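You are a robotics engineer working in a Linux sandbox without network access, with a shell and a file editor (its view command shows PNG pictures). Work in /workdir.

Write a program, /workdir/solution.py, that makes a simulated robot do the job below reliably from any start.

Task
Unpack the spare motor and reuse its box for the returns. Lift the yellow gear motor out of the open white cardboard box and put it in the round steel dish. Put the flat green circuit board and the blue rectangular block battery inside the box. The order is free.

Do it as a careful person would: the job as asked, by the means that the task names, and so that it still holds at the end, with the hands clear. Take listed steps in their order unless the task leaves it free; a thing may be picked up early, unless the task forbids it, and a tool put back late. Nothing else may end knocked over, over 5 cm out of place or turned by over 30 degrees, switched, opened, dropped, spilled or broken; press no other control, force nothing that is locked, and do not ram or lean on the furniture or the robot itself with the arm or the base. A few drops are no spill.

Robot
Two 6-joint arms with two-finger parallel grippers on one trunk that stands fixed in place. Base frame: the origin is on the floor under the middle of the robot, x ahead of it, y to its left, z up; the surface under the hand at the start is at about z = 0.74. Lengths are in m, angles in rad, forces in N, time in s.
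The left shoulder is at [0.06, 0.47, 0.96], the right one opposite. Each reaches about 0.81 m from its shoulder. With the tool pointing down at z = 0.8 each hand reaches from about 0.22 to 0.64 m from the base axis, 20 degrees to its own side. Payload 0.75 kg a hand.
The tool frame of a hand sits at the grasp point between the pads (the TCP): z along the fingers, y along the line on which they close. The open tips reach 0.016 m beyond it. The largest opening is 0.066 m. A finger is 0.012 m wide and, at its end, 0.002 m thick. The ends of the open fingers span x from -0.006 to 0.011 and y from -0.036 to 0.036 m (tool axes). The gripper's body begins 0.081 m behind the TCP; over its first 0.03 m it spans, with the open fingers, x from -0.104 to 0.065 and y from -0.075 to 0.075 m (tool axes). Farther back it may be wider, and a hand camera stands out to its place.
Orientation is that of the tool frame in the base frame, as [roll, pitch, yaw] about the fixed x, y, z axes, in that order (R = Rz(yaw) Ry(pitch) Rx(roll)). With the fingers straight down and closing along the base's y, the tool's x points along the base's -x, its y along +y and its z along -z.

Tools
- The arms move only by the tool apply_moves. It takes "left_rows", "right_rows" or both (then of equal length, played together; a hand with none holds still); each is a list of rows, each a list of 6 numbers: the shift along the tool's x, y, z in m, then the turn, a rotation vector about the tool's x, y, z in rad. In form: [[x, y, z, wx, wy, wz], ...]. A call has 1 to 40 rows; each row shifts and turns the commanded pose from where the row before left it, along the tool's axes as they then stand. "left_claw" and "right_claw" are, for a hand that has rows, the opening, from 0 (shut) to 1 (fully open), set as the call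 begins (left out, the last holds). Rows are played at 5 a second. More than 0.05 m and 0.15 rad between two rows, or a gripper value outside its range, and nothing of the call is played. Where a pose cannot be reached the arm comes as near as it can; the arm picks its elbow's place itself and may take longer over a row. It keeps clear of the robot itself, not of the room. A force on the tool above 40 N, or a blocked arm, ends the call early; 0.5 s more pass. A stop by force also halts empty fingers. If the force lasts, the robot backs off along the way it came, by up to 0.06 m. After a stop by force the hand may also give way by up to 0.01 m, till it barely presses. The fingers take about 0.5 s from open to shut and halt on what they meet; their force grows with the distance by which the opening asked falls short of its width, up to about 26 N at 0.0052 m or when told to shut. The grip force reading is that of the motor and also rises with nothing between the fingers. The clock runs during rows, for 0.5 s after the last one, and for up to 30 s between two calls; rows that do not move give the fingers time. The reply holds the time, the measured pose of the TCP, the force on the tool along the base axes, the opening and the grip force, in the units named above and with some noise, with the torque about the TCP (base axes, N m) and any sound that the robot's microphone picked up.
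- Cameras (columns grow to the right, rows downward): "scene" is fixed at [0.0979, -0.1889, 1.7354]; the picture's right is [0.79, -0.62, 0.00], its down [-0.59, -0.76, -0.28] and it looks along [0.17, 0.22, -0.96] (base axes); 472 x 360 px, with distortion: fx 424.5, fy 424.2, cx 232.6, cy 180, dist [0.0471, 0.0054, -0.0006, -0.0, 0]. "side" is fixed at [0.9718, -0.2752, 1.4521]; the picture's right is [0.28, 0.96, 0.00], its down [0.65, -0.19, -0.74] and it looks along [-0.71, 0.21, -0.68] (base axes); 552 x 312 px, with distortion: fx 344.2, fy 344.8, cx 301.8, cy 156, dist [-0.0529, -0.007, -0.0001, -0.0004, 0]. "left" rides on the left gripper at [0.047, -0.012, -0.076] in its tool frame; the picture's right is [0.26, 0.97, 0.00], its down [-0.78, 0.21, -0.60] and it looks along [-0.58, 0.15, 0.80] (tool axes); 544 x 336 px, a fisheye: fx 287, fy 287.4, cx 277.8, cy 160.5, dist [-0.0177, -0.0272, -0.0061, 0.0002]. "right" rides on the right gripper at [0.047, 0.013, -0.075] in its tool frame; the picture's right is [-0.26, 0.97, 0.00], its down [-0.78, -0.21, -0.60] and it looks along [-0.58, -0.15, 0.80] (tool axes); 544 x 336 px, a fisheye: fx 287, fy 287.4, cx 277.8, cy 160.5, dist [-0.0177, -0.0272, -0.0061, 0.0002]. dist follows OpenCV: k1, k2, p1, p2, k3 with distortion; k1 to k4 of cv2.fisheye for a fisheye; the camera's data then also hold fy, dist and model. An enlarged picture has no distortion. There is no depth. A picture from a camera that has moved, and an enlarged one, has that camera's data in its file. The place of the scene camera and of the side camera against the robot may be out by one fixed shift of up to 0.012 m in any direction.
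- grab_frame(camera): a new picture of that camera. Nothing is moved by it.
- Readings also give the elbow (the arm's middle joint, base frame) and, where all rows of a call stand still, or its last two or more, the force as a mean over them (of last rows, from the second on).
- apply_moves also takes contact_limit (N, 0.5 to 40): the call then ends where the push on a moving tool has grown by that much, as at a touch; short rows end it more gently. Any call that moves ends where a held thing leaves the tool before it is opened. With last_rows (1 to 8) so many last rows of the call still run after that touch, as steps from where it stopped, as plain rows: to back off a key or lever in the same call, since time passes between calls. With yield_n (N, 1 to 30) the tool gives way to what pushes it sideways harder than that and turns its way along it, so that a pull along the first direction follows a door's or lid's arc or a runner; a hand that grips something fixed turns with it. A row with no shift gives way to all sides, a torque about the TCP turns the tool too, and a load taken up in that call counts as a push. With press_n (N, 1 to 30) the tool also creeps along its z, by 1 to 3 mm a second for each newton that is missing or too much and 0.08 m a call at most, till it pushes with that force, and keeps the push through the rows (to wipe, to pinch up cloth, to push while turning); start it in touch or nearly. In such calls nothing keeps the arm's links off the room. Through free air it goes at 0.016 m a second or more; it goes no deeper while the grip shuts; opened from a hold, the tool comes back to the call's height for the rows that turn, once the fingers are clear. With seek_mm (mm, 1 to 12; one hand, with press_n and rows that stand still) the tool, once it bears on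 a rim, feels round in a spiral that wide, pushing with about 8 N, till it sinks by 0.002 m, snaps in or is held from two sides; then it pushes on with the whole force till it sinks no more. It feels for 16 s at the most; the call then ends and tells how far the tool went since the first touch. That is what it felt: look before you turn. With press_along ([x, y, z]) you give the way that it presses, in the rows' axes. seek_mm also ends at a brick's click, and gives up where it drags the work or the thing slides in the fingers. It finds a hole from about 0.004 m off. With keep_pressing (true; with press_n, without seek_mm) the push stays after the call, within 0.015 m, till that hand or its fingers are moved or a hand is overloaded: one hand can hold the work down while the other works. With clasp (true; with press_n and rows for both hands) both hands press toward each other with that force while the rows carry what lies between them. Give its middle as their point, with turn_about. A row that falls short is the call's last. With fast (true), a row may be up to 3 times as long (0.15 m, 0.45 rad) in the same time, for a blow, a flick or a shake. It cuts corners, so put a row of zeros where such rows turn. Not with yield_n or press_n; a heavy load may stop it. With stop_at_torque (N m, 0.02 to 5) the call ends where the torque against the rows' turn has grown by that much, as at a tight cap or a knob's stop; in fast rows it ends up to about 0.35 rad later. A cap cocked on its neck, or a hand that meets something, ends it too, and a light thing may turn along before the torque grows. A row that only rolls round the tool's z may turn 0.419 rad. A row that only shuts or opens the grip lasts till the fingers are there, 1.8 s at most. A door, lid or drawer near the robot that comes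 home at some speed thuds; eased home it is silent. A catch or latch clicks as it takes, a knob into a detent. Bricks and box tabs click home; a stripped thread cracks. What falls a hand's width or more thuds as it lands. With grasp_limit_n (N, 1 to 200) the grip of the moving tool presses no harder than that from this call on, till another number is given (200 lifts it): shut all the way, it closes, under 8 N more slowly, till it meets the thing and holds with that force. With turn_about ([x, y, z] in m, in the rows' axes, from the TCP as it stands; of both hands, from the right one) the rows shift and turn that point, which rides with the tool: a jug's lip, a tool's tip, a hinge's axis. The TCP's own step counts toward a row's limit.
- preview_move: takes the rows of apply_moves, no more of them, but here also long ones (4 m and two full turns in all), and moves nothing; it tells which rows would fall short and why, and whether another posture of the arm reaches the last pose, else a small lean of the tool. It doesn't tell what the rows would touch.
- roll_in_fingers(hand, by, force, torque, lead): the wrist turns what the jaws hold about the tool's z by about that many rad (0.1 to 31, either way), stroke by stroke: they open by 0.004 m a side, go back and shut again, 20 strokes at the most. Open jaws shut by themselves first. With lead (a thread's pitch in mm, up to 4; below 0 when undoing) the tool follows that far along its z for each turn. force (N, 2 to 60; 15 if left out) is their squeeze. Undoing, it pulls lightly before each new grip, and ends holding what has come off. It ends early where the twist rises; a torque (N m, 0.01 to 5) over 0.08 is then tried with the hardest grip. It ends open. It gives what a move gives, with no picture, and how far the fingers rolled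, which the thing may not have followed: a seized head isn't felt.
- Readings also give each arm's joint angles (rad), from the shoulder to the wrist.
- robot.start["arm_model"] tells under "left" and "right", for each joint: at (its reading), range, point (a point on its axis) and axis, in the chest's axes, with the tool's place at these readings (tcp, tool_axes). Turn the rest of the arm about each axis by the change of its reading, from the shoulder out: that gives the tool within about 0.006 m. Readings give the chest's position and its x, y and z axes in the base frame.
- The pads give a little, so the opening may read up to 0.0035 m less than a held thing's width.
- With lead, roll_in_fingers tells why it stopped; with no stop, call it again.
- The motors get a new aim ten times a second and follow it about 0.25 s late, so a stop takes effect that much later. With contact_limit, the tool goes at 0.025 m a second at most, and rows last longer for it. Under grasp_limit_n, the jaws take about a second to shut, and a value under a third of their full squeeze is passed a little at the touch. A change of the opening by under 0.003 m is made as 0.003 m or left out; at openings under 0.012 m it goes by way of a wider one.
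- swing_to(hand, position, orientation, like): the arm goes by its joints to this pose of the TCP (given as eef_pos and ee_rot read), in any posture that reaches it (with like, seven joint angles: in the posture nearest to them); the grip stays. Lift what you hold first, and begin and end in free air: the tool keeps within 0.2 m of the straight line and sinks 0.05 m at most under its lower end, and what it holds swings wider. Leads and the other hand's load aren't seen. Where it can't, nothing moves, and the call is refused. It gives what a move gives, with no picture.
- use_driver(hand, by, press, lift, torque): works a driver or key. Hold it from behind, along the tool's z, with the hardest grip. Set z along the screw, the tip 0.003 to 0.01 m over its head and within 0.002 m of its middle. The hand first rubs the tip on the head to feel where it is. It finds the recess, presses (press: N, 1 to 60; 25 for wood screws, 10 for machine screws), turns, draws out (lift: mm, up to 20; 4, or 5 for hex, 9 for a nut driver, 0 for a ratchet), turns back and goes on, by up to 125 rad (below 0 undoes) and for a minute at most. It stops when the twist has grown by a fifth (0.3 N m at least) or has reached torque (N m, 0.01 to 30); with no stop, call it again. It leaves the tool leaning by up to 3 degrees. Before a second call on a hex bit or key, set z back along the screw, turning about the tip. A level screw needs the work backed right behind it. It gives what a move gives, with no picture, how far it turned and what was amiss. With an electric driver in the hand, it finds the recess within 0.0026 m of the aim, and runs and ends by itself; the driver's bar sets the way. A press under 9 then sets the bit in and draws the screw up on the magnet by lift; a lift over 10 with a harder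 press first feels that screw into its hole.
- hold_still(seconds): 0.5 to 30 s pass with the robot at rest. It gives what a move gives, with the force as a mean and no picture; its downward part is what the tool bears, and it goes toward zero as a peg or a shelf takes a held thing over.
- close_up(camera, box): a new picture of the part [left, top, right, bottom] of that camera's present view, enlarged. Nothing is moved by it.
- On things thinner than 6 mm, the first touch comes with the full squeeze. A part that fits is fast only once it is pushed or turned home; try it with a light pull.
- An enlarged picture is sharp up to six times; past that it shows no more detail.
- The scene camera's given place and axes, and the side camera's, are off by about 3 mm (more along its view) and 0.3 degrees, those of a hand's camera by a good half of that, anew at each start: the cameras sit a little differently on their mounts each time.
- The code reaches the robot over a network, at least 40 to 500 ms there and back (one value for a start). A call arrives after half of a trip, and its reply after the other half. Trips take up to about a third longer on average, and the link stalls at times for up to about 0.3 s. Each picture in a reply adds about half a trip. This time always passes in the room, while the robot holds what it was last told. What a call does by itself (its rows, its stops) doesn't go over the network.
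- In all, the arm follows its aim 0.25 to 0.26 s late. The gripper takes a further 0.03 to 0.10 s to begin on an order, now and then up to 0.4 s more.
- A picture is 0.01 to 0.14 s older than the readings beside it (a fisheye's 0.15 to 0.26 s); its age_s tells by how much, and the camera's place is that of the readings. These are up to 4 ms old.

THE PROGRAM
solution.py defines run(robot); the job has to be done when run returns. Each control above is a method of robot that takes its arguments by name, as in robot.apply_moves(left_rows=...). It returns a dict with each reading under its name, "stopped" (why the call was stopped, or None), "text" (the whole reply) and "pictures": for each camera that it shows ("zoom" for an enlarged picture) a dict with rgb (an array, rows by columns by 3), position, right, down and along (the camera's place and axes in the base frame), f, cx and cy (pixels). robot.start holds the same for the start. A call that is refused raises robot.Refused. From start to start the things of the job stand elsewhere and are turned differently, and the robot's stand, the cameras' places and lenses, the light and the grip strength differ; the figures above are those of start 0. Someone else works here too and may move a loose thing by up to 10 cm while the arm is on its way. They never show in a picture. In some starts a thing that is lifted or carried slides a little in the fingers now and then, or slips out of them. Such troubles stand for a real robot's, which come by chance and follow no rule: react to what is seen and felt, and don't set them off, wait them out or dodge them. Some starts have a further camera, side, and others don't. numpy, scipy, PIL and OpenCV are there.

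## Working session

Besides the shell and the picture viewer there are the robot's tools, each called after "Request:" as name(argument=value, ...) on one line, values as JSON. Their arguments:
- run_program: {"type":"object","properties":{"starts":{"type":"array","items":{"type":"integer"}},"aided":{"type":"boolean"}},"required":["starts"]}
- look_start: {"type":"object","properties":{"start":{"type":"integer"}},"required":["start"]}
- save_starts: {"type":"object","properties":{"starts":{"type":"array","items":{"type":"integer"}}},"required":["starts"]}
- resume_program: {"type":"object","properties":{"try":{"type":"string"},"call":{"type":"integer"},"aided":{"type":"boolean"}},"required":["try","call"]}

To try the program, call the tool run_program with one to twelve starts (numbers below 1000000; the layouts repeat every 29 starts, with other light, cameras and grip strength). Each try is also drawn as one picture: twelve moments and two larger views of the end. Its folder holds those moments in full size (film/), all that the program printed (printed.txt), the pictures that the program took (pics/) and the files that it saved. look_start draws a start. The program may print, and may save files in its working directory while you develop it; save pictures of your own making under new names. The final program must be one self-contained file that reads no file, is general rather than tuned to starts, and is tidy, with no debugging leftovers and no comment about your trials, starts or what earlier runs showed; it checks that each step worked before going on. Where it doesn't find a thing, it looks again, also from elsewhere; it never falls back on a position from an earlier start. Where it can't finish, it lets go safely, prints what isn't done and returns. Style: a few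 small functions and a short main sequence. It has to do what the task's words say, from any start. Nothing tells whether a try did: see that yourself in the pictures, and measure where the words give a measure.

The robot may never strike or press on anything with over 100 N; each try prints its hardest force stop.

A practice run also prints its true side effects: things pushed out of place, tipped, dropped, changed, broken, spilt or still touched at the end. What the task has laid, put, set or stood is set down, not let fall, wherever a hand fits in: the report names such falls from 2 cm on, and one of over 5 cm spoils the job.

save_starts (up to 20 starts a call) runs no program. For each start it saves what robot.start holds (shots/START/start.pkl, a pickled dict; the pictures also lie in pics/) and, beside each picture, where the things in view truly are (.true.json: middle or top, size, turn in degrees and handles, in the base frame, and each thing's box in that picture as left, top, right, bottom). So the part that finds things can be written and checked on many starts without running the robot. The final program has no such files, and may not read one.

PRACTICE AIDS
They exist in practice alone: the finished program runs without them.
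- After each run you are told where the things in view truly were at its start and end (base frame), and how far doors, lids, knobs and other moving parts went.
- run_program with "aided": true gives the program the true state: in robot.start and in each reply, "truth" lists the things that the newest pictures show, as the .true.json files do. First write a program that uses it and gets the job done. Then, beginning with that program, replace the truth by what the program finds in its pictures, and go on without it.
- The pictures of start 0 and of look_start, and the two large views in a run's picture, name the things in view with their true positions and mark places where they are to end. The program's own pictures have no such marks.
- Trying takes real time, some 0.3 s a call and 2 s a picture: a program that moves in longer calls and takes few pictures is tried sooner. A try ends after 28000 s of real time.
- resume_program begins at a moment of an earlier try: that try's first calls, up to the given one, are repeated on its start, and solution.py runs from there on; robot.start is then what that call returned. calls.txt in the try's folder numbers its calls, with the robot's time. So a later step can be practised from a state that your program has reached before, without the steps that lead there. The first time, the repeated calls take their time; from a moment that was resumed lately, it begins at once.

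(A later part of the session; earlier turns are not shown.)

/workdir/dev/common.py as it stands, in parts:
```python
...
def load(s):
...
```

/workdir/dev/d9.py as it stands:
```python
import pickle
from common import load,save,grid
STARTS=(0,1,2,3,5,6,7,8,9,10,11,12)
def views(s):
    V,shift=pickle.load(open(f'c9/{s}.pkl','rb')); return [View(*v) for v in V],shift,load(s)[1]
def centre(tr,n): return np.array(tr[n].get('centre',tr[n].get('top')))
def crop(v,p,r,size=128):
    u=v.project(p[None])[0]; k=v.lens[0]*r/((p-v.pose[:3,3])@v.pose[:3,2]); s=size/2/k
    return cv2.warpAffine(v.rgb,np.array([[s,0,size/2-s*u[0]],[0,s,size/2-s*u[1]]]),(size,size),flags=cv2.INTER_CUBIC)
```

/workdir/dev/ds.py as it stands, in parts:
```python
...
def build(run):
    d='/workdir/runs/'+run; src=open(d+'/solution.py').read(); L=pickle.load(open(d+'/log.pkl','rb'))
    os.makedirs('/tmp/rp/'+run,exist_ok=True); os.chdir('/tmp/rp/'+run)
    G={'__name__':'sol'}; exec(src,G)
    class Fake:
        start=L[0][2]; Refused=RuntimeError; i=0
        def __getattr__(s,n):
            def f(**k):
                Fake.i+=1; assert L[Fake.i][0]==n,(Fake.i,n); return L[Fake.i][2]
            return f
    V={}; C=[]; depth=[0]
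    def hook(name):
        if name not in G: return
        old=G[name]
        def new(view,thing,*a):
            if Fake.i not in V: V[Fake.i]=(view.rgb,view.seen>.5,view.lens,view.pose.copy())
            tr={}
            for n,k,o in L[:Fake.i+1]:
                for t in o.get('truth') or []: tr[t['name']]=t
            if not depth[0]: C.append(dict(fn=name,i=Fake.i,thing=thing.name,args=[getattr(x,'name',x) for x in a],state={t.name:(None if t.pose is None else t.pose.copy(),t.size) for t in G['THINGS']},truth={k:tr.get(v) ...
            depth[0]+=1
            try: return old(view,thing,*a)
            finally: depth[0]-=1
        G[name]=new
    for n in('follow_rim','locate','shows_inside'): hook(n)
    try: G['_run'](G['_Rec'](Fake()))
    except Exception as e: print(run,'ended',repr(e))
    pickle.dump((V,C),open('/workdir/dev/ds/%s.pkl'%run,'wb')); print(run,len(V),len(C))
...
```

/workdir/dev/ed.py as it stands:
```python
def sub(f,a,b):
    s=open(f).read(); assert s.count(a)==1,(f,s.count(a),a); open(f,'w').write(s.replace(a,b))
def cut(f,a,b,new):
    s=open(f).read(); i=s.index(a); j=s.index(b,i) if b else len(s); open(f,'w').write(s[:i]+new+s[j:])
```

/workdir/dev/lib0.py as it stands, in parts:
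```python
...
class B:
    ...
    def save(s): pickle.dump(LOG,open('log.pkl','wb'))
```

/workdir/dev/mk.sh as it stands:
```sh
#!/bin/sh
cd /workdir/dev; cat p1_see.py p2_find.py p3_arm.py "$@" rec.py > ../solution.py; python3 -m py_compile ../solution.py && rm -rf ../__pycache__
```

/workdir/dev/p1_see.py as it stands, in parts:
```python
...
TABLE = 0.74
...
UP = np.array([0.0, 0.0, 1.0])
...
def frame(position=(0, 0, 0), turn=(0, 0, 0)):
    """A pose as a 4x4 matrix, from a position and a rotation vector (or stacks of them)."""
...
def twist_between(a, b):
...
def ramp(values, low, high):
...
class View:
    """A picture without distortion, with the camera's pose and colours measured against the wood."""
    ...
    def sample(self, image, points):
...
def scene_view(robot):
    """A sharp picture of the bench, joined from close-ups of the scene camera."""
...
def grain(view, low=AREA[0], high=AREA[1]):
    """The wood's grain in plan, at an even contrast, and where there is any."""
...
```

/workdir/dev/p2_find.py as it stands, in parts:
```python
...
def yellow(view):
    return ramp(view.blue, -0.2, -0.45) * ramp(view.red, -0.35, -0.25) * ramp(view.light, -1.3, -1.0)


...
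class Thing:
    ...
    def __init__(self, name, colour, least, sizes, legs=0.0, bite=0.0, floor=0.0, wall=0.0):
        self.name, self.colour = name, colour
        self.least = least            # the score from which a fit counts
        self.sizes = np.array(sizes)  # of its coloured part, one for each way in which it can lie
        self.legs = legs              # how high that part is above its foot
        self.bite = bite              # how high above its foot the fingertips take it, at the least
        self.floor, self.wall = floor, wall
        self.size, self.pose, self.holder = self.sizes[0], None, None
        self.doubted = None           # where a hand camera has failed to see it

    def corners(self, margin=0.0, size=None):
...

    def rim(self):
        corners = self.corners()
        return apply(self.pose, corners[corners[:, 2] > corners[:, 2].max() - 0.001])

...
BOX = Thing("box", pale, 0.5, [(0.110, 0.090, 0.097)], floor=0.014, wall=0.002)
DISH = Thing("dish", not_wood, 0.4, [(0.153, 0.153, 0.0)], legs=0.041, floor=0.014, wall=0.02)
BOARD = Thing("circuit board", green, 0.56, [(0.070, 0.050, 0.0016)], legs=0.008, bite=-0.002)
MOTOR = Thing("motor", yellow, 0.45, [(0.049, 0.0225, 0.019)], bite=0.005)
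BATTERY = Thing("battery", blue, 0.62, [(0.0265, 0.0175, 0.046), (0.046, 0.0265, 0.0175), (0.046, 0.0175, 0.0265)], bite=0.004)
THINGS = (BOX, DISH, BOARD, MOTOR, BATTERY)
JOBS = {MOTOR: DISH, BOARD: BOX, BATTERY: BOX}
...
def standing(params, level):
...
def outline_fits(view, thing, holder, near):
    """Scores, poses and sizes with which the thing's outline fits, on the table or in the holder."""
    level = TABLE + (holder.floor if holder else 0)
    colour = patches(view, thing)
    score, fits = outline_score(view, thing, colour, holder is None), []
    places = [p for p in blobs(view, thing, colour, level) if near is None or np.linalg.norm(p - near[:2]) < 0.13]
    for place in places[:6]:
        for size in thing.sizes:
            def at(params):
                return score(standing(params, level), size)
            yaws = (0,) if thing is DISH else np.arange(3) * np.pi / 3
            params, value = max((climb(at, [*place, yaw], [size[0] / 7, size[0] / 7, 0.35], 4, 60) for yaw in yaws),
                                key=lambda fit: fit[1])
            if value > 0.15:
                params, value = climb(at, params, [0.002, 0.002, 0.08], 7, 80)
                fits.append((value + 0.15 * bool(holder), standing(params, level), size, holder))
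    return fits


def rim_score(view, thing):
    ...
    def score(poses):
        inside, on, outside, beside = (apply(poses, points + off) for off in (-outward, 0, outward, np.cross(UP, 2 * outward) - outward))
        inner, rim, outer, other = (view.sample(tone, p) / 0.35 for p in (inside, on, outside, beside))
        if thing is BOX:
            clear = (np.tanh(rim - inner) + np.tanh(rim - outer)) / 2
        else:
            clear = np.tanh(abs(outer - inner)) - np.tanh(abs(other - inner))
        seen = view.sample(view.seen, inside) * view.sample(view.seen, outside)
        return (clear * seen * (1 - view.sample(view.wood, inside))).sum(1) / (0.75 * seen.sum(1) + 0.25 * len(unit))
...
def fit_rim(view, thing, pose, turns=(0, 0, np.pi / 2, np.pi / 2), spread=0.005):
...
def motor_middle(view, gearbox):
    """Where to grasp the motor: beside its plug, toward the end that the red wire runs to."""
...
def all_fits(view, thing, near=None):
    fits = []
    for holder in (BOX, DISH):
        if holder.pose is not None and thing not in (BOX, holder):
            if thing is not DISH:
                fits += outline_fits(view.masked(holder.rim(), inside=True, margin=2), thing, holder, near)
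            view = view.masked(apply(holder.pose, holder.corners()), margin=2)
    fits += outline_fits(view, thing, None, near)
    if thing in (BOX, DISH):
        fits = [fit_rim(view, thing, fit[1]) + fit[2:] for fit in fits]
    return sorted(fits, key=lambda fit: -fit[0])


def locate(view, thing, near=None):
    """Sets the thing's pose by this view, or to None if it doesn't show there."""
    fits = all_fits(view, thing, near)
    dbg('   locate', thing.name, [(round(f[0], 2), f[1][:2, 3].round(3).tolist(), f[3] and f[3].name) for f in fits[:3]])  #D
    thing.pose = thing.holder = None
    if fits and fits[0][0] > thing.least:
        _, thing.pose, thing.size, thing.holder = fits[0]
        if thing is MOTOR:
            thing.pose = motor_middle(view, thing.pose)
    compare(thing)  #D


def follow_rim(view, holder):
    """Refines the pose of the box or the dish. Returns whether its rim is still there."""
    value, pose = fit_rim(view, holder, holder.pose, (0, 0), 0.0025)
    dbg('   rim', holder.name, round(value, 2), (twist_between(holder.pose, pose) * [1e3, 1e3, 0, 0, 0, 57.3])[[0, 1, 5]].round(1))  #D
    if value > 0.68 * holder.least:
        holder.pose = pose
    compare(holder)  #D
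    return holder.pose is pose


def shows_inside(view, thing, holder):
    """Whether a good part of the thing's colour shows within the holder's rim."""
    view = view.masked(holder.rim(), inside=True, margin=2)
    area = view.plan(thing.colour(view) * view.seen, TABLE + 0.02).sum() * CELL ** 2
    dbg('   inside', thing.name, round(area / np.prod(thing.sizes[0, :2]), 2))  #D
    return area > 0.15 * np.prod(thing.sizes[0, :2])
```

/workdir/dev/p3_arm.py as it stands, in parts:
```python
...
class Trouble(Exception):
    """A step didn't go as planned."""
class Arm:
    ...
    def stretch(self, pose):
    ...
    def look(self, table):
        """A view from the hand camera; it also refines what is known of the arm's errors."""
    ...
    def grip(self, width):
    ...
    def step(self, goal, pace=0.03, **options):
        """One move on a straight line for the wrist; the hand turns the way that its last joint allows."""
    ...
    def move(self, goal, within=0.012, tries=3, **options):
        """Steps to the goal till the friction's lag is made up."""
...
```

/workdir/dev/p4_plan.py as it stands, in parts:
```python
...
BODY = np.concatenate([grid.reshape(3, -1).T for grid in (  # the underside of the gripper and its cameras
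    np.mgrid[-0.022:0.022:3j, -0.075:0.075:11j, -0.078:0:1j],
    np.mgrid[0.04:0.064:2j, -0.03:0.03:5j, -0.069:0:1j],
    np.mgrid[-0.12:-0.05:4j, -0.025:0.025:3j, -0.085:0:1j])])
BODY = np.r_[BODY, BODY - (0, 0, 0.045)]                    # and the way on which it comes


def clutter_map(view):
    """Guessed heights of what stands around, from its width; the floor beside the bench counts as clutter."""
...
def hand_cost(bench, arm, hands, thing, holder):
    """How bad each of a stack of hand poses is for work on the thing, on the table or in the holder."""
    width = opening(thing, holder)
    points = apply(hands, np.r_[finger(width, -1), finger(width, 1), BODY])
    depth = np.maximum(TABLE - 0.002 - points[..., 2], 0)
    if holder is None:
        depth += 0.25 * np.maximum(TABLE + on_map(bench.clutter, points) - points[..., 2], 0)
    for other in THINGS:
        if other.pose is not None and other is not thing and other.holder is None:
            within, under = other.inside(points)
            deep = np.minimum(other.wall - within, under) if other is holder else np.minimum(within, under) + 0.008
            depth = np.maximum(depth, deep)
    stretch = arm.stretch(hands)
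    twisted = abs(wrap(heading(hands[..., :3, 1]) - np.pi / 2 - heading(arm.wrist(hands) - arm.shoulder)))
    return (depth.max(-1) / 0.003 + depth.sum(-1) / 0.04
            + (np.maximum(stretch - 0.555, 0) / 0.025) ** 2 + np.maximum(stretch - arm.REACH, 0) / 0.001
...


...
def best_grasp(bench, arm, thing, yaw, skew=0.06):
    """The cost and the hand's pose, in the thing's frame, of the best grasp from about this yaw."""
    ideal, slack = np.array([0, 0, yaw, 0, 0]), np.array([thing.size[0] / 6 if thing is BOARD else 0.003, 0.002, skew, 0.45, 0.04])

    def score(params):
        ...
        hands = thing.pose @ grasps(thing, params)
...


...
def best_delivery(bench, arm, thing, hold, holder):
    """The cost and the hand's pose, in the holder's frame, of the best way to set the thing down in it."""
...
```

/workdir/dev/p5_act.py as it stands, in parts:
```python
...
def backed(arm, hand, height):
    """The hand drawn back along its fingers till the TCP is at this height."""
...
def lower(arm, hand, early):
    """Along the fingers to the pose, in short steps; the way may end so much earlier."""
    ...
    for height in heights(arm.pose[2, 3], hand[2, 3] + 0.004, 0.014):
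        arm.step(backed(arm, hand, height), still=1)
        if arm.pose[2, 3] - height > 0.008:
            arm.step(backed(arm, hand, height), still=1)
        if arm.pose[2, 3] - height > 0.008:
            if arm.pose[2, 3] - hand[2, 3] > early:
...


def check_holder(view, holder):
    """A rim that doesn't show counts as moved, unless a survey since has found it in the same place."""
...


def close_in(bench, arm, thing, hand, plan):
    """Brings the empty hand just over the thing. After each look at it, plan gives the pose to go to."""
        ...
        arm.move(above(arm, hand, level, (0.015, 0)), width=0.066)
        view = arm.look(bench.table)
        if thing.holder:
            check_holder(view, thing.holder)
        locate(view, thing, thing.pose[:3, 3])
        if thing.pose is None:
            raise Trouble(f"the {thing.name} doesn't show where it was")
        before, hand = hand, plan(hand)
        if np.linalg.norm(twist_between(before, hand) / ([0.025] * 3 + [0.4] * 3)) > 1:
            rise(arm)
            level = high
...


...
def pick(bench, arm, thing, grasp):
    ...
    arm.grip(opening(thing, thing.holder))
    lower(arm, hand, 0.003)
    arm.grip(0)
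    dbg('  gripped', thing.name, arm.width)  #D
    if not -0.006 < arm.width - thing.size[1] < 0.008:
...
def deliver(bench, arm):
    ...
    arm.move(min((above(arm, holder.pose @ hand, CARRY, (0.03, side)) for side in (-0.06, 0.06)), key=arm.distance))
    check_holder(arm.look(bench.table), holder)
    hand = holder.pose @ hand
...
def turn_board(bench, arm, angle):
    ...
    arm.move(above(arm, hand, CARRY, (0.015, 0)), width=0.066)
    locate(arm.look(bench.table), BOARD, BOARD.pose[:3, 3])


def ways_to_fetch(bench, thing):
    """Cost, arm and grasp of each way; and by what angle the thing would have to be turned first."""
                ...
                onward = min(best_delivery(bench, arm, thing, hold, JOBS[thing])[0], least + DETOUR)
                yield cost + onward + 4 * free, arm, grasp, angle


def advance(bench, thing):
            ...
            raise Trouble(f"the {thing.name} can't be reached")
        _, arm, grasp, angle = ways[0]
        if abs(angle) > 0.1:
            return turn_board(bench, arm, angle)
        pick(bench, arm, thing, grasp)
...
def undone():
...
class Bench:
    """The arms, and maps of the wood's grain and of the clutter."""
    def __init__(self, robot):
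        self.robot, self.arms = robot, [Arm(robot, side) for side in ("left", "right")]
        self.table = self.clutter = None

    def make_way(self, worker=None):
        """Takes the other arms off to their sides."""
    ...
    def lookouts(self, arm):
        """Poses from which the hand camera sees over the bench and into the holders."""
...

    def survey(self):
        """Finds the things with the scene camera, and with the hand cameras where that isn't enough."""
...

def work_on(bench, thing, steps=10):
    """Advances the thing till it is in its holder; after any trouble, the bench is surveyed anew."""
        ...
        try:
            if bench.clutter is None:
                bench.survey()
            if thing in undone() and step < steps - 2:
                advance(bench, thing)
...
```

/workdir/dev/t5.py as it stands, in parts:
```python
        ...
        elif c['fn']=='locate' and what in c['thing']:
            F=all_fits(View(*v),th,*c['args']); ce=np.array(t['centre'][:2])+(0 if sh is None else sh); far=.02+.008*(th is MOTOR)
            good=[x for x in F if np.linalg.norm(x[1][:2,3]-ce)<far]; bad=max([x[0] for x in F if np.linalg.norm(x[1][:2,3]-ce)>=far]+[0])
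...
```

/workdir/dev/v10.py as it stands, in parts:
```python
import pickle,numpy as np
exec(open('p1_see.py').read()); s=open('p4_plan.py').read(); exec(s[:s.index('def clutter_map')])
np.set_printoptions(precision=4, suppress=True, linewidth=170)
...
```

```bash
cd /workdir/dev; grep -v "locate\|err " ../runs/013_start2/dbg.txt | cut -c1-170 | sed -n '52,112p'; grep -B8 -A3 "TROUBLE.*battery" ../runs/013_start2/dbg.txt | cut -c1-170
```

```text
      54 right to [0.297 0.129 0.806] miss [-0.6  1.4  0.7  0.1 -0.1 -0. ] [-10.6, -25.1, 1.9] 0.0213 0.566
      55 right to [0.299 0.134 0.793] miss [0.3 0.9 0.2 0.2 0.1 0.1] [-11.4, -27.0, 2.8] 0.0213 0.572
      56 right to [0.301 0.14  0.78 ] miss [ 0.9 -0.2  1.9 -0.3  0.1  0.2] [-8.6, -19.9, 5.7] 0.0213 0.575
      57 right to [0.302 0.142 0.776] miss [ 2.1  2.3  5.7  0.9 -0.2 -0.5] [-7.5, -18.2, 7.9] 0.0213 0.579
      60 right to [0.303 0.144 0.806] miss [-0.  -1.  -8.9 -0.7  0.2 -0. ] [13.1, 31.6, -6.3] 0.0421 0.574
      61 right to [0.298 0.131 0.833] miss [ 0.3  0.4  0.8  0.2 -0.1  0. ] [11.9, 28.4, -4.3] 0.0421 0.562
      62 right to [0.293 0.119 0.86 ] miss [ 0.7  0.1  1.1  0.5 -0.2 -0. ] [10.8, 26.0, -3.7] 0.0421 0.552
      63 right to [0.288 0.106 0.886] miss [ 0.9  0.5  1.4  0.1 -0.2 -0.1] [10.4, 22.2, -4.2] 0.0421 0.543
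      64 right to [0.255 0.095 0.911] miss [-0.1 -1.1  1.1  0.1  0.1  0.1] [7.4, 16.2, -3.9] 0.066 0.536
   look 65 right True [ 0.1  0.4  0.  -0.   0.  -0. ]
   inside motor 1.07
ways circuit board [((5.9), 'right', 0), ((9.9), 'right', 38), ((10.1), 'left', 0), ((11.1), 'left', -62), ((23.6), 'left', 0), ((25.9), 'right', 0)]
      66 right to [ 0.387 -0.016  0.905] miss [-4.9  1.8  0.1 -0.1  0.7 -0.1] [7.3, 15.6, -4.1] 0.066 0.495
   look 67 right True [-0.  -0.2 -0.6 -0.  -0.1  0. ]
  grasp 2.7 [ 0.0097 -0.0004  0.0164]
      68 right to [0.455 0.004 0.796] miss [ 1.6  2.3 21.2  1.6 -0.9 -0. ] [-12.0, -16.0, 4.3] 0.066 0.533
      69 right to [0.455 0.004 0.796] miss [ 1.7  1.7  1.1  0.5 -0.2  0.2] [-12.8, -18.0, 4.0] 0.066 0.533
   look 70 right True [0.2 0.1 0.5 0.1 0.  0. ]
  grasp 2.8 [-0.0107  0.0004  0.0164]
      72 right to [0.475 0.01  0.793] miss [-1.5  0.2 -1.1  0.  -0.2  0.2] [-14.0, -19.8, 3.6] 0.066 0.549
      73 right to [0.482 0.012 0.781] miss [ 0.5  0.1  0.6 -0.2  0.1  0.2] [-12.7, -19.1, 4.0] 0.066 0.555
      74 right to [0.488 0.014 0.771] miss [ 0.1 -0.2 -0.6 -0.1  0.1 -0. ] [-13.1, -18.9, 6.4] 0.066 0.561
      75 right to [0.495 0.016 0.76 ] miss [ 0.1 -0.8 -0.3 -0.1  0.1 -0.3] [-13.9, -19.6, 5.7] 0.066 0.566
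      76 right to [0.497 0.017 0.756] miss [ 0.5  1.6  2.   0.4 -0.1 -0. ] [-17.8, -23.2, 8.1] 0.066 0.569
  gripped circuit board 0.0489
      79 right to [0.498 0.018 0.783] miss [ 1.6  1.1 -3.5  0.2 -0.4 -0.2] [15.2, 21.1, -9.3] 0.0494 0.568
      80 right to [0.478 0.012 0.816] miss [ 2.5 -1.1  1.2  0.1  0.1  0.3] [15.7, 20.9, -8.0] 0.0489 0.552
      81 right to [0.458 0.005 0.848] miss [ 0.2 -0.3  1.5  0.1 -0.   0.3] [13.0, 19.4, -6.7] 0.0489 0.538
      82 right to [ 0.437 -0.001  0.88 ] miss [-0.1  0.8  0.5  0.2 -0.  -0.4] [13.5, 19.3, -5.8] 0.0489 0.526
  deliver circuit board 3.1 ideal 0.3 right lean 7 [-0.0004 -0.0024  0.0365]
      83 right to [ 0.432 -0.099  0.896] miss [-5.2  0.8  3.5  0.1  0.3 -0.1] [-4.5, -3.2, -7.8] 0.0489 0.542
   look 84 right True [-0.1  0.3  0.1  0.  -0.  -0.1]
   rim box 0.52 [0.3 0.3 0.2]
      85 right to [ 0.366 -0.111  0.896] miss [ 3.9 -1.5 -0.1 -0.1  0.  -0.1] [15.6, 15.6, -2.2] 0.0489 0.489
      86 right to [ 0.366 -0.111  0.891] miss [ 0.5  0.2  1.2  0.1 -0.1  0. ] [15.6, 15.0, -2.0] 0.0489 0.488
      87 right to [ 0.365 -0.109  0.878] miss [ 1.4  0.6  8.8  0.7 -0.9 -0.1] [7.3, 6.3, 0.8] 0.0489 0.485
      88 right to [ 0.365 -0.109  0.878] miss [ 0.6  1.   8.7  0.7 -0.9  0. ] [-3.1, -4.3, 2.5] 0.0489 0.485
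TROUBLE 88 something is in the hand's way
      89 right to [ 0.24  -0.306  0.905] miss [-1.   1.9 -5.8 -0.4  0.8  0.8] [9.8, 10.4, -5.0] 0.0489 0.286
  deliver circuit board 3.1 ideal 0.3 right lean 7 [-0.0004 -0.0025  0.0363]
      97 right to [ 0.337 -0.171  0.896] miss [ 0.5 -5.   6.6  0.4 -0.6 -0.7] [-10.8, -10.2, -2.7] 0.0489 0.428
   look 98 right True [ 0.2 -0.1  0.2  0.   0.1  0. ]
   rim box 0.44 [ 0.4 -0.2 -0.3]
      99 right to [ 0.366 -0.111  0.896] miss [-0.5  0.7 -0.1 -0.2 -0.  -0. ] [-12.5, -14.1, -2.1] 0.0489 0.489
      100 right to [ 0.366 -0.11   0.891] miss [ 0.5  0.7  2.1 -0.3  0.   0. ] [-6.2, -6.6, 2.7] 0.0489 0.488
      101 right to [ 0.365 -0.109  0.88 ] miss [1.1 1.9 1.6 0.4 0.  0.1] [2.4, 1.4, 5.8] 0.0489 0.485
      102 right to [ 0.364 -0.108  0.868] miss [ 0.9 -1.2 -0.   0.4 -0.1  0. ] [2.5, 2.0, 5.8] 0.0489 0.483
      103 right to [ 0.363 -0.107  0.855] miss [-0.1  0.2  0.  -0.2 -0.2  0.1] [3.4, 1.9, 5.6] 0.0489 0.48
      104 right to [ 0.362 -0.106  0.843] miss [ 0.2  0.8  0.2  0.1 -0.   0. ] [1.1, 2.1, 5.3] 0.0489 0.478
      105 right to [ 0.361 -0.105  0.83 ] miss [ 0.6 -0.6 -1.   0.   0.1 -0. ] [-1.9, -3.4, 3.7] 0.0489 0.477
      106 right to [ 0.36  -0.103  0.818] miss [-0.  -0.7  1.4 -0.2  0.3  0. ] [3.1, 1.4, 6.0] 0.0489 0.475
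      107 right to [ 0.36  -0.102  0.805] miss [ 0.7  0.5 -1.6  0.1 -0.  -0.1] [2.0, 1.9, 5.7] 0.0489 0.474
      108 right to [ 0.359 -0.101  0.793] miss [-1.1  0.7  1.2 -0.2 -0.2 -0.1] [-1.2, -1.3, 6.9] 0.0489 0.474
      109 right to [ 0.358 -0.1    0.78 ] miss [-0.   2.   2.5  0.3 -0.4 -0.2] [1.6, 2.3, 8.6] 0.0489 0.473
      110 right to [ 0.357 -0.099  0.776] miss [ 0.1 -0.2  0.5  0.2  0.1  0.1] [-3.1, -3.4, 8.1] 0.0489 0.473
      113 right to [ 0.357 -0.099  0.802] miss [-2.9 -2.5 -7.4 -0.5  0.8  0.2] [2.6, 2.6, -10.0] 0.0517 0.474
      114 right to [ 0.36  -0.103  0.84 ] miss [-1.9 -0.6 -1.2 -0.1  0.1  0. ] [-0.6, 0.0, -8.8] 0.0517 0.478
      115 right to [ 0.363 -0.107  0.879] miss [-0.5  0.4 -0.1 -0.  -0.2  0.2] [-0.4, 1.5, -8.6] 0.0517 0.485
      116 right to [ 0.382 -0.132  0.904] miss [ 0.2  0.2  1.3  0.3 -0.  -0.2] [0.5, 1.1, -10.4] 0.0658 0.488
   look 117 right True [-0.2 -0.1 -0.  -0.1 -0.1  0. ]
   inside circuit board 0.29
      116 right to [ 0.382 -0.132  0.904] miss [ 0.2  0.2  1.3  0.3 -0.  -0.2] [0.5, 1.1, -10.4] 0.0658 0.488
   look 117 right True [-0.2 -0.1 -0.  -0.1 -0.1  0. ]
   inside circuit board 0.29
ways battery [((3.3), 'left', 0), ((5.6), 'left', 0)]
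      118 right to [ 0.25 -0.47  1.08] miss [-1.6 -3.3  0.5  2.1 -0.4  0.4] [2.8, 0.8, -8.7] 0.0658 0.371
      119 left to [0.257 0.639 0.905] miss [ 1.  -4.1  2.9 -0.6 -0.6 -0.4] [-6.0, -9.1, -0.5] 0.066 0.297
   look 120 left True [-0.9 -3.9 -1.2 -0.4  0.2 -0. ]
   locate battery [((0.31), [0.278, 0.602], None), ((0.31), [0.278, 0.602], None), ((0.29), [0.277, 0.604], None)]
TROUBLE 120 the battery doesn't show where it was
      121 left to [0.25 0.47 1.08] miss [ 2.   3.5 -3.6  0.6  0.4  0.4] [0.1, 1.6, -8.2] 0.066 0.368
   locate box [((0.87), [0.355, -0.099], None), ((0.22), [0.731, 0.192], None), ((0.14), [0.732, -0.218], None)]
      err box [ 0.9 -5.7] -1 true [0.354, -0.093, 0.788] 37.0 0
```

```bash
cd /workdir/dev; grep -A1 "locate battery" ../runs/013_start2/dbg.txt | cut -c1-170; python3 - <<'E'
import pickle
exec(open('p1_see.py').read()+open('p2_find.py').read()+open('d9.py').read())
V,C=pickle.load(open('ds/013_start2.pkl','rb'))
v=View(*V[9]); print(V.keys())
save('h.png',np.hstack([crop(v,np.array(p),.07,400) for p in ([.335,-.275,.76],[.25,.64,.76])]+[cv2.resize(v.rgb,(524,400))]))
E
```

```text
   locate battery [((0.93), [0.336, -0.275], None), ((0.63), [0.34, -0.277], None), ((0.57), [0.288, 0.592], None)]
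      err battery [ 1.1 -6.4] 0 true [0.335, -0.269, 0.764] 24.0 0
--
   locate battery [((0.66), [0.289, 0.597], None), ((0.55), [0.286, 0.589], None), ((0.44), [0.536, -0.051], None)]
      err battery [-46.1 866. ] 12 true [0.335, -0.269, 0.764] 24.0 0
--
   locate battery [((0.31), [0.278, 0.602], None), ((0.31), [0.278, 0.602], None), ((0.29), [0.277, 0.604], None)]
TROUBLE 120 the battery doesn't show where it was
--
   locate battery [((0.93), [0.336, -0.276], None), ((0.67), [0.289, 0.597], None), ((0.67), [0.289, 0.597], None)]
      err battery [ 0.9 -6.5] -1 true [0.335, -0.269, 0.764] 24.0 0
--
   locate battery [((0.87), [0.336, -0.275], None), ((0.64), [0.346, -0.273], None), ((0.6), [0.345, -0.271], None)]
      err battery [ 1.4 -5.9] 3 true [0.335, -0.269, 0.764] 24.0 0
--
   locate battery [((0.95), [0.335, -0.275], None), ((0.71), [0.345, -0.274], None), ((0.68), [0.344, -0.272], None)]
      err battery [ 0.  -6.3] 0 true [0.335, -0.269, 0.764] 24.0 0
dict_keys([9, 24, 26, 44, 65, 67, 70, 84, 96, 98, 117, 120, 128, 130, 132, 148, 165])
```

View /workdir/dev/h.png

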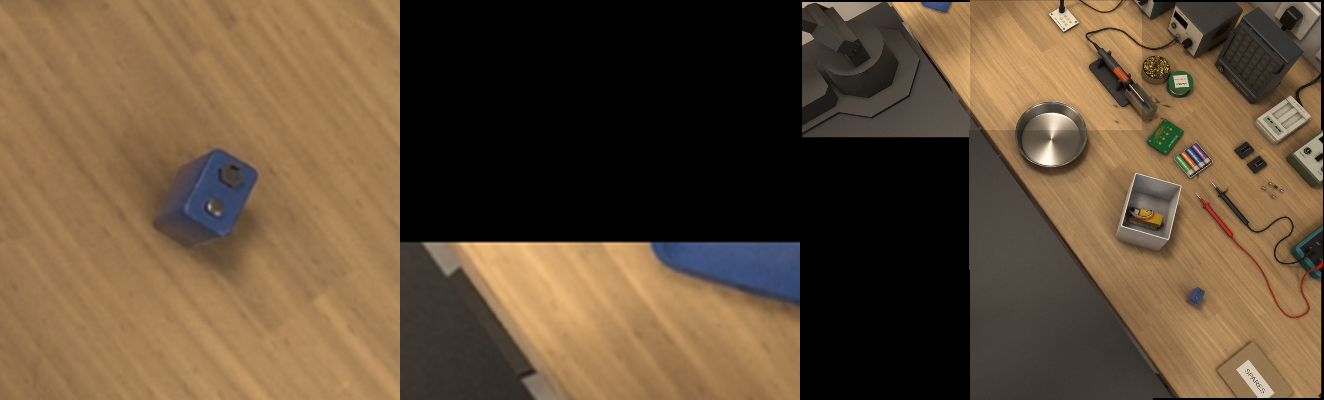

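```bash
cd /workdir/dev; python3 - <<'E'
from ed import *
f='p2_find.py'
sub(f,"""    return ramp(view.blue, -0.2, -0.45) * ramp(view.red, -0.35, -0.25) * ramp(view.light, -1.3, -1.0)
""","""    hue = ramp(-view.blue - 1.3 * np.minimum(view.red, 0), 0.2, 0.36)
    return hue * ramp(view.blue, -0.02, -0.12) * ramp(view.red, -0.35, -0.25) * ramp(view.light, -1.3, -1.0)
""")
sub(f,"""            clear = (np.tanh(rim - inner) + np.tanh(rim - outer)) / 2
""","""            paler = np.maximum(view.sample(view.blue, on) - view.sample(view.blue, outside), 0) / 0.35
            clear = (np.tanh(rim - inner) + np.tanh(rim - outer + paler)) / 2
""")
sub(f,"""        self.doubted = None           # where a hand camera has failed to see it
""","""        self.missed_at = []           # places where a hand camera has failed to see it
""")
sub(f,"""    def rim(self):
""","""    def misses(self, pose):
        return sum(np.linalg.norm(place - pose[:3, 3]) < 0.01 for place in self.missed_at)

    def rim(self):
""")
cut(f,"def locate(","def shows_inside(",'''def locate(view, thing, near=None):
    """Sets the thing's pose by this view, and returns whether it shows there."""
    def credit(fit):
        if near is None:
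            return fit[0] - 0.07 * thing.misses(fit[1])
        return fit[0] + 0.15 * (np.linalg.norm(fit[1][:2, 3] - near[:2]) < thing.size[0] / 2)
    fits = sorted((fit for fit in all_fits(view, thing, near)), key=credit, reverse=True)
    dbg('   locate', thing.name, [(round(f[0], 2), f[1][:2, 3].round(3).tolist(), f[3] and f[3].name) for f in fits[:3]])  #D
    if not fits or credit(fits[0]) < thing.least:
        return False
    _, thing.pose, thing.size, thing.holder = fits[0]
    if thing is MOTOR:
        thing.pose = motor_middle(view, thing.pose)
    compare(thing)  #D
    return True


def follow(view, thing):
    """Refines the thing's pose by a hand camera's view, and returns whether it is still about there."""
    if thing in JOBS:
        return locate(view, thing, thing.pose[:3, 3])
    value, pose = fit_rim(view, thing, thing.pose, (0, 0), 0.0025)
    dbg('   rim', thing.name, round(value, 2), (twist_between(thing.pose, pose) * [1e3, 1e3, 0, 0, 0, 57.3])[[0, 1, 5]].round(1))  #D
    if value > 0.7 * thing.least:
        thing.pose = pose
    compare(thing)  #D
    return thing.pose is pose or thing.misses(thing.pose) > 0  # a survey since has found it in the same place


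''')
sub(f,"    fits = sorted((fit for fit in all_fits(view, thing, near)), key=credit, reverse=True)","    fits = sorted(all_fits(view, thing, near), key=credit, reverse=True)")
sub(f,"    return sorted(fits, key=lambda fit: -fit[0])\n","    return fits\n")
f='p4_plan.py'
sub(f,"""BODY = np.r_[BODY, BODY - (0, 0, 0.045)]                    # and the way on which it comes
""","""BODY = np.r_[BODY, BODY - (0, 0, 0.045)]                    # and the way on which it comes
BEAM = (0.187, 0.845)                # x and z of the upper front edge of the robot's own beam
""")
sub(f,"""    depth = np.maximum(TABLE - 0.002 - points[..., 2], 0)
""","""    depth = np.maximum(TABLE - 0.002 - points[..., 2], np.maximum((BEAM - points[..., ::2]).min(-1), 0))
""")
f='p5_act.py'
sub(f,"""        arm.step(backed(arm, hand, height), still=1)
        if arm.pose[2, 3] - height > 0.008:
            arm.step(backed(arm, hand, height), still=1)
""","""        arm.move(backed(arm, hand, height), 0.008, still=1)
""")
cut(f,"def check_holder(","def close_in(",'''def check(view, *things):
    for thing in filter(None, things):
        if not follow(view, thing):
            thing.missed_at.append(thing.pose[:3, 3])
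            raise Trouble(f"the {thing.name} doesn't show where it was")


''')
sub(f,"""        view = arm.look(bench.table)
        if thing.holder:
            check_holder(view, thing.holder)
        locate(view, thing, thing.pose[:3, 3])
        if thing.pose is None:
            raise Trouble(f"the {thing.name} doesn't show where it was")
""","""        check(arm.look(bench.table), thing.holder, thing)
""")
sub(f,"check_holder(arm.look(bench.table), holder)","check(arm.look(bench.table), holder)")
sub(f,"    locate(arm.look(bench.table), BOARD, BOARD.pose[:3, 3])\n","    check(arm.look(bench.table), BOARD)\n")
sub(f,"""                yield cost + onward + 4 * free, arm, grasp, angle
""","""                repeats = sum(other is arm and alike(hand, thing.pose @ grasp) for other, hand in bench.tried)
                yield cost + onward + 4 * free + 3 * repeats, arm, grasp, angle
""")
sub(f,"""        _, arm, grasp, angle = ways[0]
""","""        _, arm, grasp, angle = ways[0]
        bench.tried.append((arm, thing.pose @ grasp))
""")
sub(f,"""        if np.linalg.norm(twist_between(before, hand) / ([0.025] * 3 + [0.4] * 3)) > 1:
""","""        if not alike(before, hand):
""")
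sub(f,"""def check(view""",'''def alike(a, b):
    return np.linalg.norm(twist_between(a, b) / ([0.025] * 3 + [0.4] * 3)) < 1


def check(view''')
sub(f,"""        self.table = self.clutter = None
""","""        self.table = self.clutter = None
        self.tried = []  # the arm and the hand's pose of each grasp so far
""")
cut(f,"    def survey(self):","def work_on(",'''    def survey(self, thing):
        """Finds the things with the scene camera, and with the hand cameras where that isn't enough."""
        self.make_way()
        scene = scene_view(self.robot)
        wanted = THINGS if self.table is None else [BOX, DISH] + [thing] * all(arm.load is not thing for arm in self.arms)
        self.table = grain(scene)[0]
        missing = [other for other in wanted if not search(scene, other)]
        for arm in self.arms:
            for pose in self.lookouts(arm):
                if not arm.load and (missing or arm.looks < 3):
                    self.make_way(arm)
                    arm.step(pose)
                    view = arm.look(self.table)
                    missing = [other for other in missing if not search(view, other)]
        self.clutter = clutter_map(scene)


def search(view, thing):
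    """Looks for the thing anywhere in the view, and returns whether it shows."""
    thing.pose, thing.holder, holder = None, None, JOBS.get(thing)
    if not locate(view, thing) and holder and holder.pose is not None and shows_inside(view, thing, holder):
        thing.holder = holder
    return thing.pose is not None or thing.holder is not None


''')
sub(f,"bench.survey()","bench.survey(thing)")
sub(f,"""            if bench.clutter is None:
                bench.survey(thing)
""","""            if bench.clutter is None and thing in undone():
                bench.survey(thing)
""") if False else None
sub('ds.py',"('follow_rim','locate','shows_inside')","('follow_rim','follow','locate','shows_inside')")
sub('ds.py',"C.append(dict(fn=name,","C.append(dict(fn=name if name!='follow' else 'follow_rim' if thing.name in('box','dish') else 'locate',")
sub('ds.py',"args=[getattr(x,'name',x) for x in a]","args=[thing.pose[:3,3].copy()] if name=='follow' else [getattr(x,'name',x) for x in a]")
sub('t5.py',"F=all_fits(View(*v),th,*c['args']);","F=sorted(all_fits(View(*v),th,*c['args']),key=lambda f:-f[0]);")
E
cat > t6.py <<'E'
"""planner on the true layouts (clutter from the start picture when c9 has it)"""
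import sys,time
src=''.join(open(f).read() for f in('p1_see.py','p2_find.py','p3_arm.py','p4_plan.py','p5_act.py','d9.py')); exec(src)
def dbg(*a): pass
def compare(t): pass
class B: pass
def desc(arm,h): return 's%.3f t%2.0f'%(arm.stretch(h),np.degrees(np.arccos(-h[2,2])))
N={BOX:'spares box',DISH:'steel parts dish',BOARD:'blinker kit board',MOTOR:'gear motor',BATTERY:'block battery'}
for s in map(int,sys.argv[1:]):
    st,tr=load(s); R=B(); R.start=st; b=Bench(R)
    for t,n in N.items():
        x=tr.get(n) or tr['parts dish' if t is DISH else 'spares box']; c=x.get('centre',x.get('top'))
        t.pose=standing(np.array([c[0],c[1],np.radians(x['yaw']+90*(t is MOTOR))]),TABLE+.014*(t is MOTOR)); t.holder=BOX if t is MOTOR else None
    b.clutter=clutter_map(views(s)[0][0]) if s in STARTS else np.zeros((175,310),np.float32)
    o=[]
    for th in JOBS:
        w=sorted(ways_to_fetch(b,th),key=lambda w:w[0])
        if not w: o.append('NONE'); continue
        c,a,g,an=w[0]; d,p=best_delivery(b,a,th,np.linalg.inv(frame(turn=-UP*an)@g),JOBS[th])
        o.append('%s %4.1f %s %s%s > %4.1f %s n%d'%(th.name[-5:],c,a.side[0],desc(a,th.pose@g),' turn%d'%np.degrees(an) if an else '',d,desc(a,JOBS[th].pose@p),sum(x[0]<c+6 for x in w)))
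        th.pose=None; th.holder=JOBS[th]
    print('%2d'%s,' | '.join(o),flush=True)
E
./mk.sh p4_plan.py p5_act.py; export OMP_NUM_THREADS=1; python3 t6.py $(seq 0 14) >/tmp/a.txt 2>&1 & python3 t6.py $(seq 15 28) > /tmp/b.txt 2>&1; wait; cat /tmp/a.txt /tmp/b.txt
```

```text
 0 motor  0.9 r s0.480 t 0 >  0.9 s0.563 t16 n2 | board  8.4 r s0.577 t35 >  3.6 s0.455 t 8 n2 | ttery  0.1 r s0.336 t 0 >  0.0 s0.481 t 0 n2
 1 motor  0.0 l s0.555 t 1 >  0.0 s0.309 t 1 n2 | board 12.1 l s0.568 t39 turn-58 >  5.2 s0.531 t 8 n1 | ttery  0.1 r s0.390 t 0 >  0.1 s0.557 t 4 n2
 2 motor  3.4 r s0.483 t 1 >  3.2 s0.577 t25 n3 | board  6.0 r s0.569 t34 >  3.5 s0.476 t 7 n4 | ttery  0.2 r s0.343 t 0 >  0.2 s0.482 t 1 n2
 3 motor  0.0 l s0.542 t 0 >  0.0 s0.337 t 0 n3 | board 10.4 r s0.577 t32 turn-34 >  3.0 s0.517 t 7 n2 | ttery  0.1 r s0.359 t 1 >  0.0 s0.542 t 1 n2
 4 motor  0.4 r s0.416 t 0 >  0.4 s0.559 t11 n3 | board  4.0 r s0.569 t28 >  2.1 s0.401 t 4 n2 | ttery  0.1 r s0.363 t 1 >  0.0 s0.420 t 1 n2
 5 motor  0.2 l s0.556 t 0 >  0.0 s0.307 t 0 n3 | board  7.1 l s0.577 t33 >  3.1 s0.543 t 7 n2 | ttery  0.1 r s0.354 t 0 >  0.1 s0.507 t 0 n2
 6 motor  0.0 l s0.512 t 0 >  0.0 s0.308 t 0 n2 | board  2.1 l s0.561 t21 >  1.2 s0.504 t 2 n2 | ttery  0.4 r s0.437 t 1 >  0.2 s0.556 t 3 n3
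 7 motor  0.9 r s0.455 t 1 >  0.8 s0.562 t15 n3 | board  6.8 r s0.575 t35 >  3.6 s0.440 t 8 n2 | ttery  0.1 r s0.296 t 0 >  0.1 s0.455 t 0 n2
 8 motor  0.4 l s0.570 t 7 >  0.0 s0.376 t 7 n3 | board 11.3 r s0.574 t36 turn64 >  4.4 s0.467 t 7 n1 | ttery  0.2 r s0.382 t 0 >  0.1 s0.484 t 1 n2
 9 motor  3.6 l s0.577 t11 >  0.0 s0.539 t11 n4 | board  2.6 r s0.574 t18 >  1.0 s0.543 t 1 n3 | ttery  0.3 r s0.394 t 1 >  0.2 s0.545 t 1 n3
10 motor  0.1 l s0.557 t 6 >  0.0 s0.401 t 6 n2 | board  8.2 r s0.540 t29 >  2.6 s0.571 t 7 n2 | ttery  0.5 r s0.443 t 1 >  0.3 s0.559 t 8 n2
11 motor  0.1 l s0.560 t 7 >  0.0 s0.294 t 7 n1 | board  9.9 l s0.566 t34 turn48 >  3.7 s0.560 t 7 n3 | ttery  0.2 r s0.414 t 0 >  0.2 s0.547 t 1 n2
12 motor  6.2 r s0.531 t 0 > 55.8 s0.587 t49 n2 | board  5.1 r s0.559 t14 turn80 >  0.6 s0.531 t 1 n3 | ttery  2.2 r s0.277 t31 >  0.4 s0.467 t21 n2
13 motor  6.0 r s0.463 t 0 > 16.9 s0.577 t39 n2 | board  1.0 r s0.559 t12 >  0.5 s0.471 t 2 n2 | ttery  0.2 r s0.350 t 5 >  0.0 s0.484 t 5 n2
14 motor  0.1 l s0.544 t 0 >  0.0 s0.301 t 0 n2 | board 12.0 l s0.569 t39 turn53 >  5.2 s0.524 t 9 n1 | ttery  3.0 r s0.322 t 1 >  2.8 s0.577 t16 n2
15 motor  0.1 l s0.492 t 0 >  0.0 s0.307 t 0 n2 | board  8.3 l s0.571 t40 >  5.2 s0.463 t 9 n3 | ttery  1.5 r s0.296 t 7 >  0.3 s0.556 t 7 n2
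16 motor  6.0 r s0.539 t 0 > 46.1 s0.578 t48 n4 | board 12.5 l s0.567 t36 turn53 >  7.5 s0.577 t11 n1 | ttery  0.2 r s0.288 t 1 >  0.0 s0.546 t 1 n2
17 motor  2.1 r s0.465 t 1 >  2.0 s0.570 t21 n2 | board 10.0 r s0.566 t34 turn-64 >  3.8 s0.449 t 7 n1 | ttery  0.2 r s0.285 t 0 >  0.1 s0.461 t 1 n2
18 motor  0.2 l s0.559 t 6 >  0.0 s0.274 t 6 n3 | board 10.1 l s0.566 t34 turn48 >  3.9 s0.563 t 7 n3 | ttery  0.1 r s0.422 t 1 >  0.0 s0.485 t 1 n2
19 motor  0.2 l s0.558 t 1 >  0.0 s0.433 t 1 n4 | board  8.6 r s0.564 t31 turn-57 >  2.9 s0.466 t 5 n3 | ttery  0.1 r s0.402 t 0 >  0.1 s0.479 t 0 n2
20 motor  0.2 r s0.414 t 0 >  0.1 s0.558 t 6 n2 | board  3.6 r s0.563 t28 >  2.1 s0.404 t 4 n2 | ttery  0.3 r s0.296 t 1 >  0.0 s0.422 t 2 n2
21 motor  2.2 r s0.354 t 0 >  2.1 s0.571 t22 n2 | board  1.8 r s0.564 t17 >  0.9 s0.352 t 0 n3 | ttery  0.1 r s0.235 t 0 >  0.1 s0.354 t 0 n2
22 motor  0.2 l s0.372 t 1 >  0.0 s0.227 t 1 n2 | board  2.0 l s0.566 t17 >  0.9 s0.368 t 0 n3 | ttery  3.8 l s0.569 t38 >  1.2 s0.349 t22 n3
23 motor  1.1 l s0.575 t 7 >  0.4 s0.561 t15 n4 | board  1.6 r s0.561 t15 >  0.9 s0.476 t 0 n3 | ttery  0.4 r s0.410 t 1 >  0.2 s0.477 t 1 n2
24 motor  2.1 r s0.428 t 0 >  2.1 s0.571 t22 n4 | board  2.1 r s0.562 t20 >  1.1 s0.423 t 2 n3 | ttery  0.2 r s0.278 t 1 >  0.1 s0.431 t 1 n2
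25 motor  0.1 l s0.414 t 0 >  0.0 s0.303 t 0 n2 | board  4.3 l s0.565 t30 >  2.5 s0.398 t 5 n2 | ttery  5.5 r s0.375 t 1 >  5.4 s0.577 t17 n2
26 motor  1.0 l s0.577 t 7 >  0.0 s0.386 t 7 n4 | board  4.2 r s0.569 t28 >  2.3 s0.494 t 4 n2 | ttery  3.8 r s0.282 t 7 >  0.2 s0.501 t 7 n2
27 motor  0.8 l s0.576 t 7 >  0.0 s0.390 t 7 n4 | board  9.3 l s0.577 t41 >  5.2 s0.561 t11 n3 | ttery  0.4 r s0.278 t 1 >  0.2 s0.473 t 2 n2
28 motor  0.0 l s0.411 t 0 >  0.0 s0.306 t 0 n1 | board  7.9 l s0.563 t28 turn83 >  2.3 s0.394 t 5 n1 | ttery  1.0 l s0.562 t24 >  0.1 s0.341 t19 n3
```

```bash
cd /workdir/dev; python3 - <<'E'
from ed import *
f='p5_act.py'
sub(f,"""    lower(arm, hand, 0.003)
    arm.grip(0)
""","""    lower(arm, hand, max(0.003, thing.size[2] - 0.034))
    hand = hand @ frame((np.linalg.inv(hand) @ arm.pose)[:3, 3] * (1, 0, 1))
    arm.grip(0)
""")
f='p4_plan.py'
sub(f,"""    ideal, slack = np.array([0, 0, yaw, 0, 0]), np.array([thing.size[0] / 6 if thing is BOARD else 0.003, 0.002, skew, 0.45, 0.04])
""","""    ideal = np.array([0, 0, yaw, 0, 0])
    slack = np.array([0.012, 0.002, skew, 0.45, 0.04] if thing is BOARD else [0.003, 0.002, skew, 0.45, 0.08])
""")
E
./mk.sh p4_plan.py p5_act.py; python3 t6.py 26 12 15; grep -h "real time" ../runs/013*/dbg.txt
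```

```text
26 motor  0.9 l s0.575 t 6 >  0.0 s0.388 t 6 n4 | board  4.2 r s0.569 t28 >  2.3 s0.494 t 5 n2 | ttery  3.2 r s0.285 t 8 >  0.2 s0.490 t 8 n2
12 motor  6.2 r s0.531 t 0 > 52.1 s0.581 t51 n2 | board  5.1 r s0.559 t14 turn80 >  0.6 s0.531 t 1 n3 | ttery  2.0 r s0.280 t29 >  0.3 s0.467 t20 n2
15 motor  0.1 l s0.492 t 0 >  0.0 s0.307 t 0 n2 | board  8.4 l s0.571 t40 >  5.1 s0.464 t 9 n3 | ttery  1.0 r s0.300 t 8 >  0.3 s0.547 t 8 n2
real time 310 calls 144
real time 1294 calls 419
real time 412 calls 167
real time 302 calls 148
```

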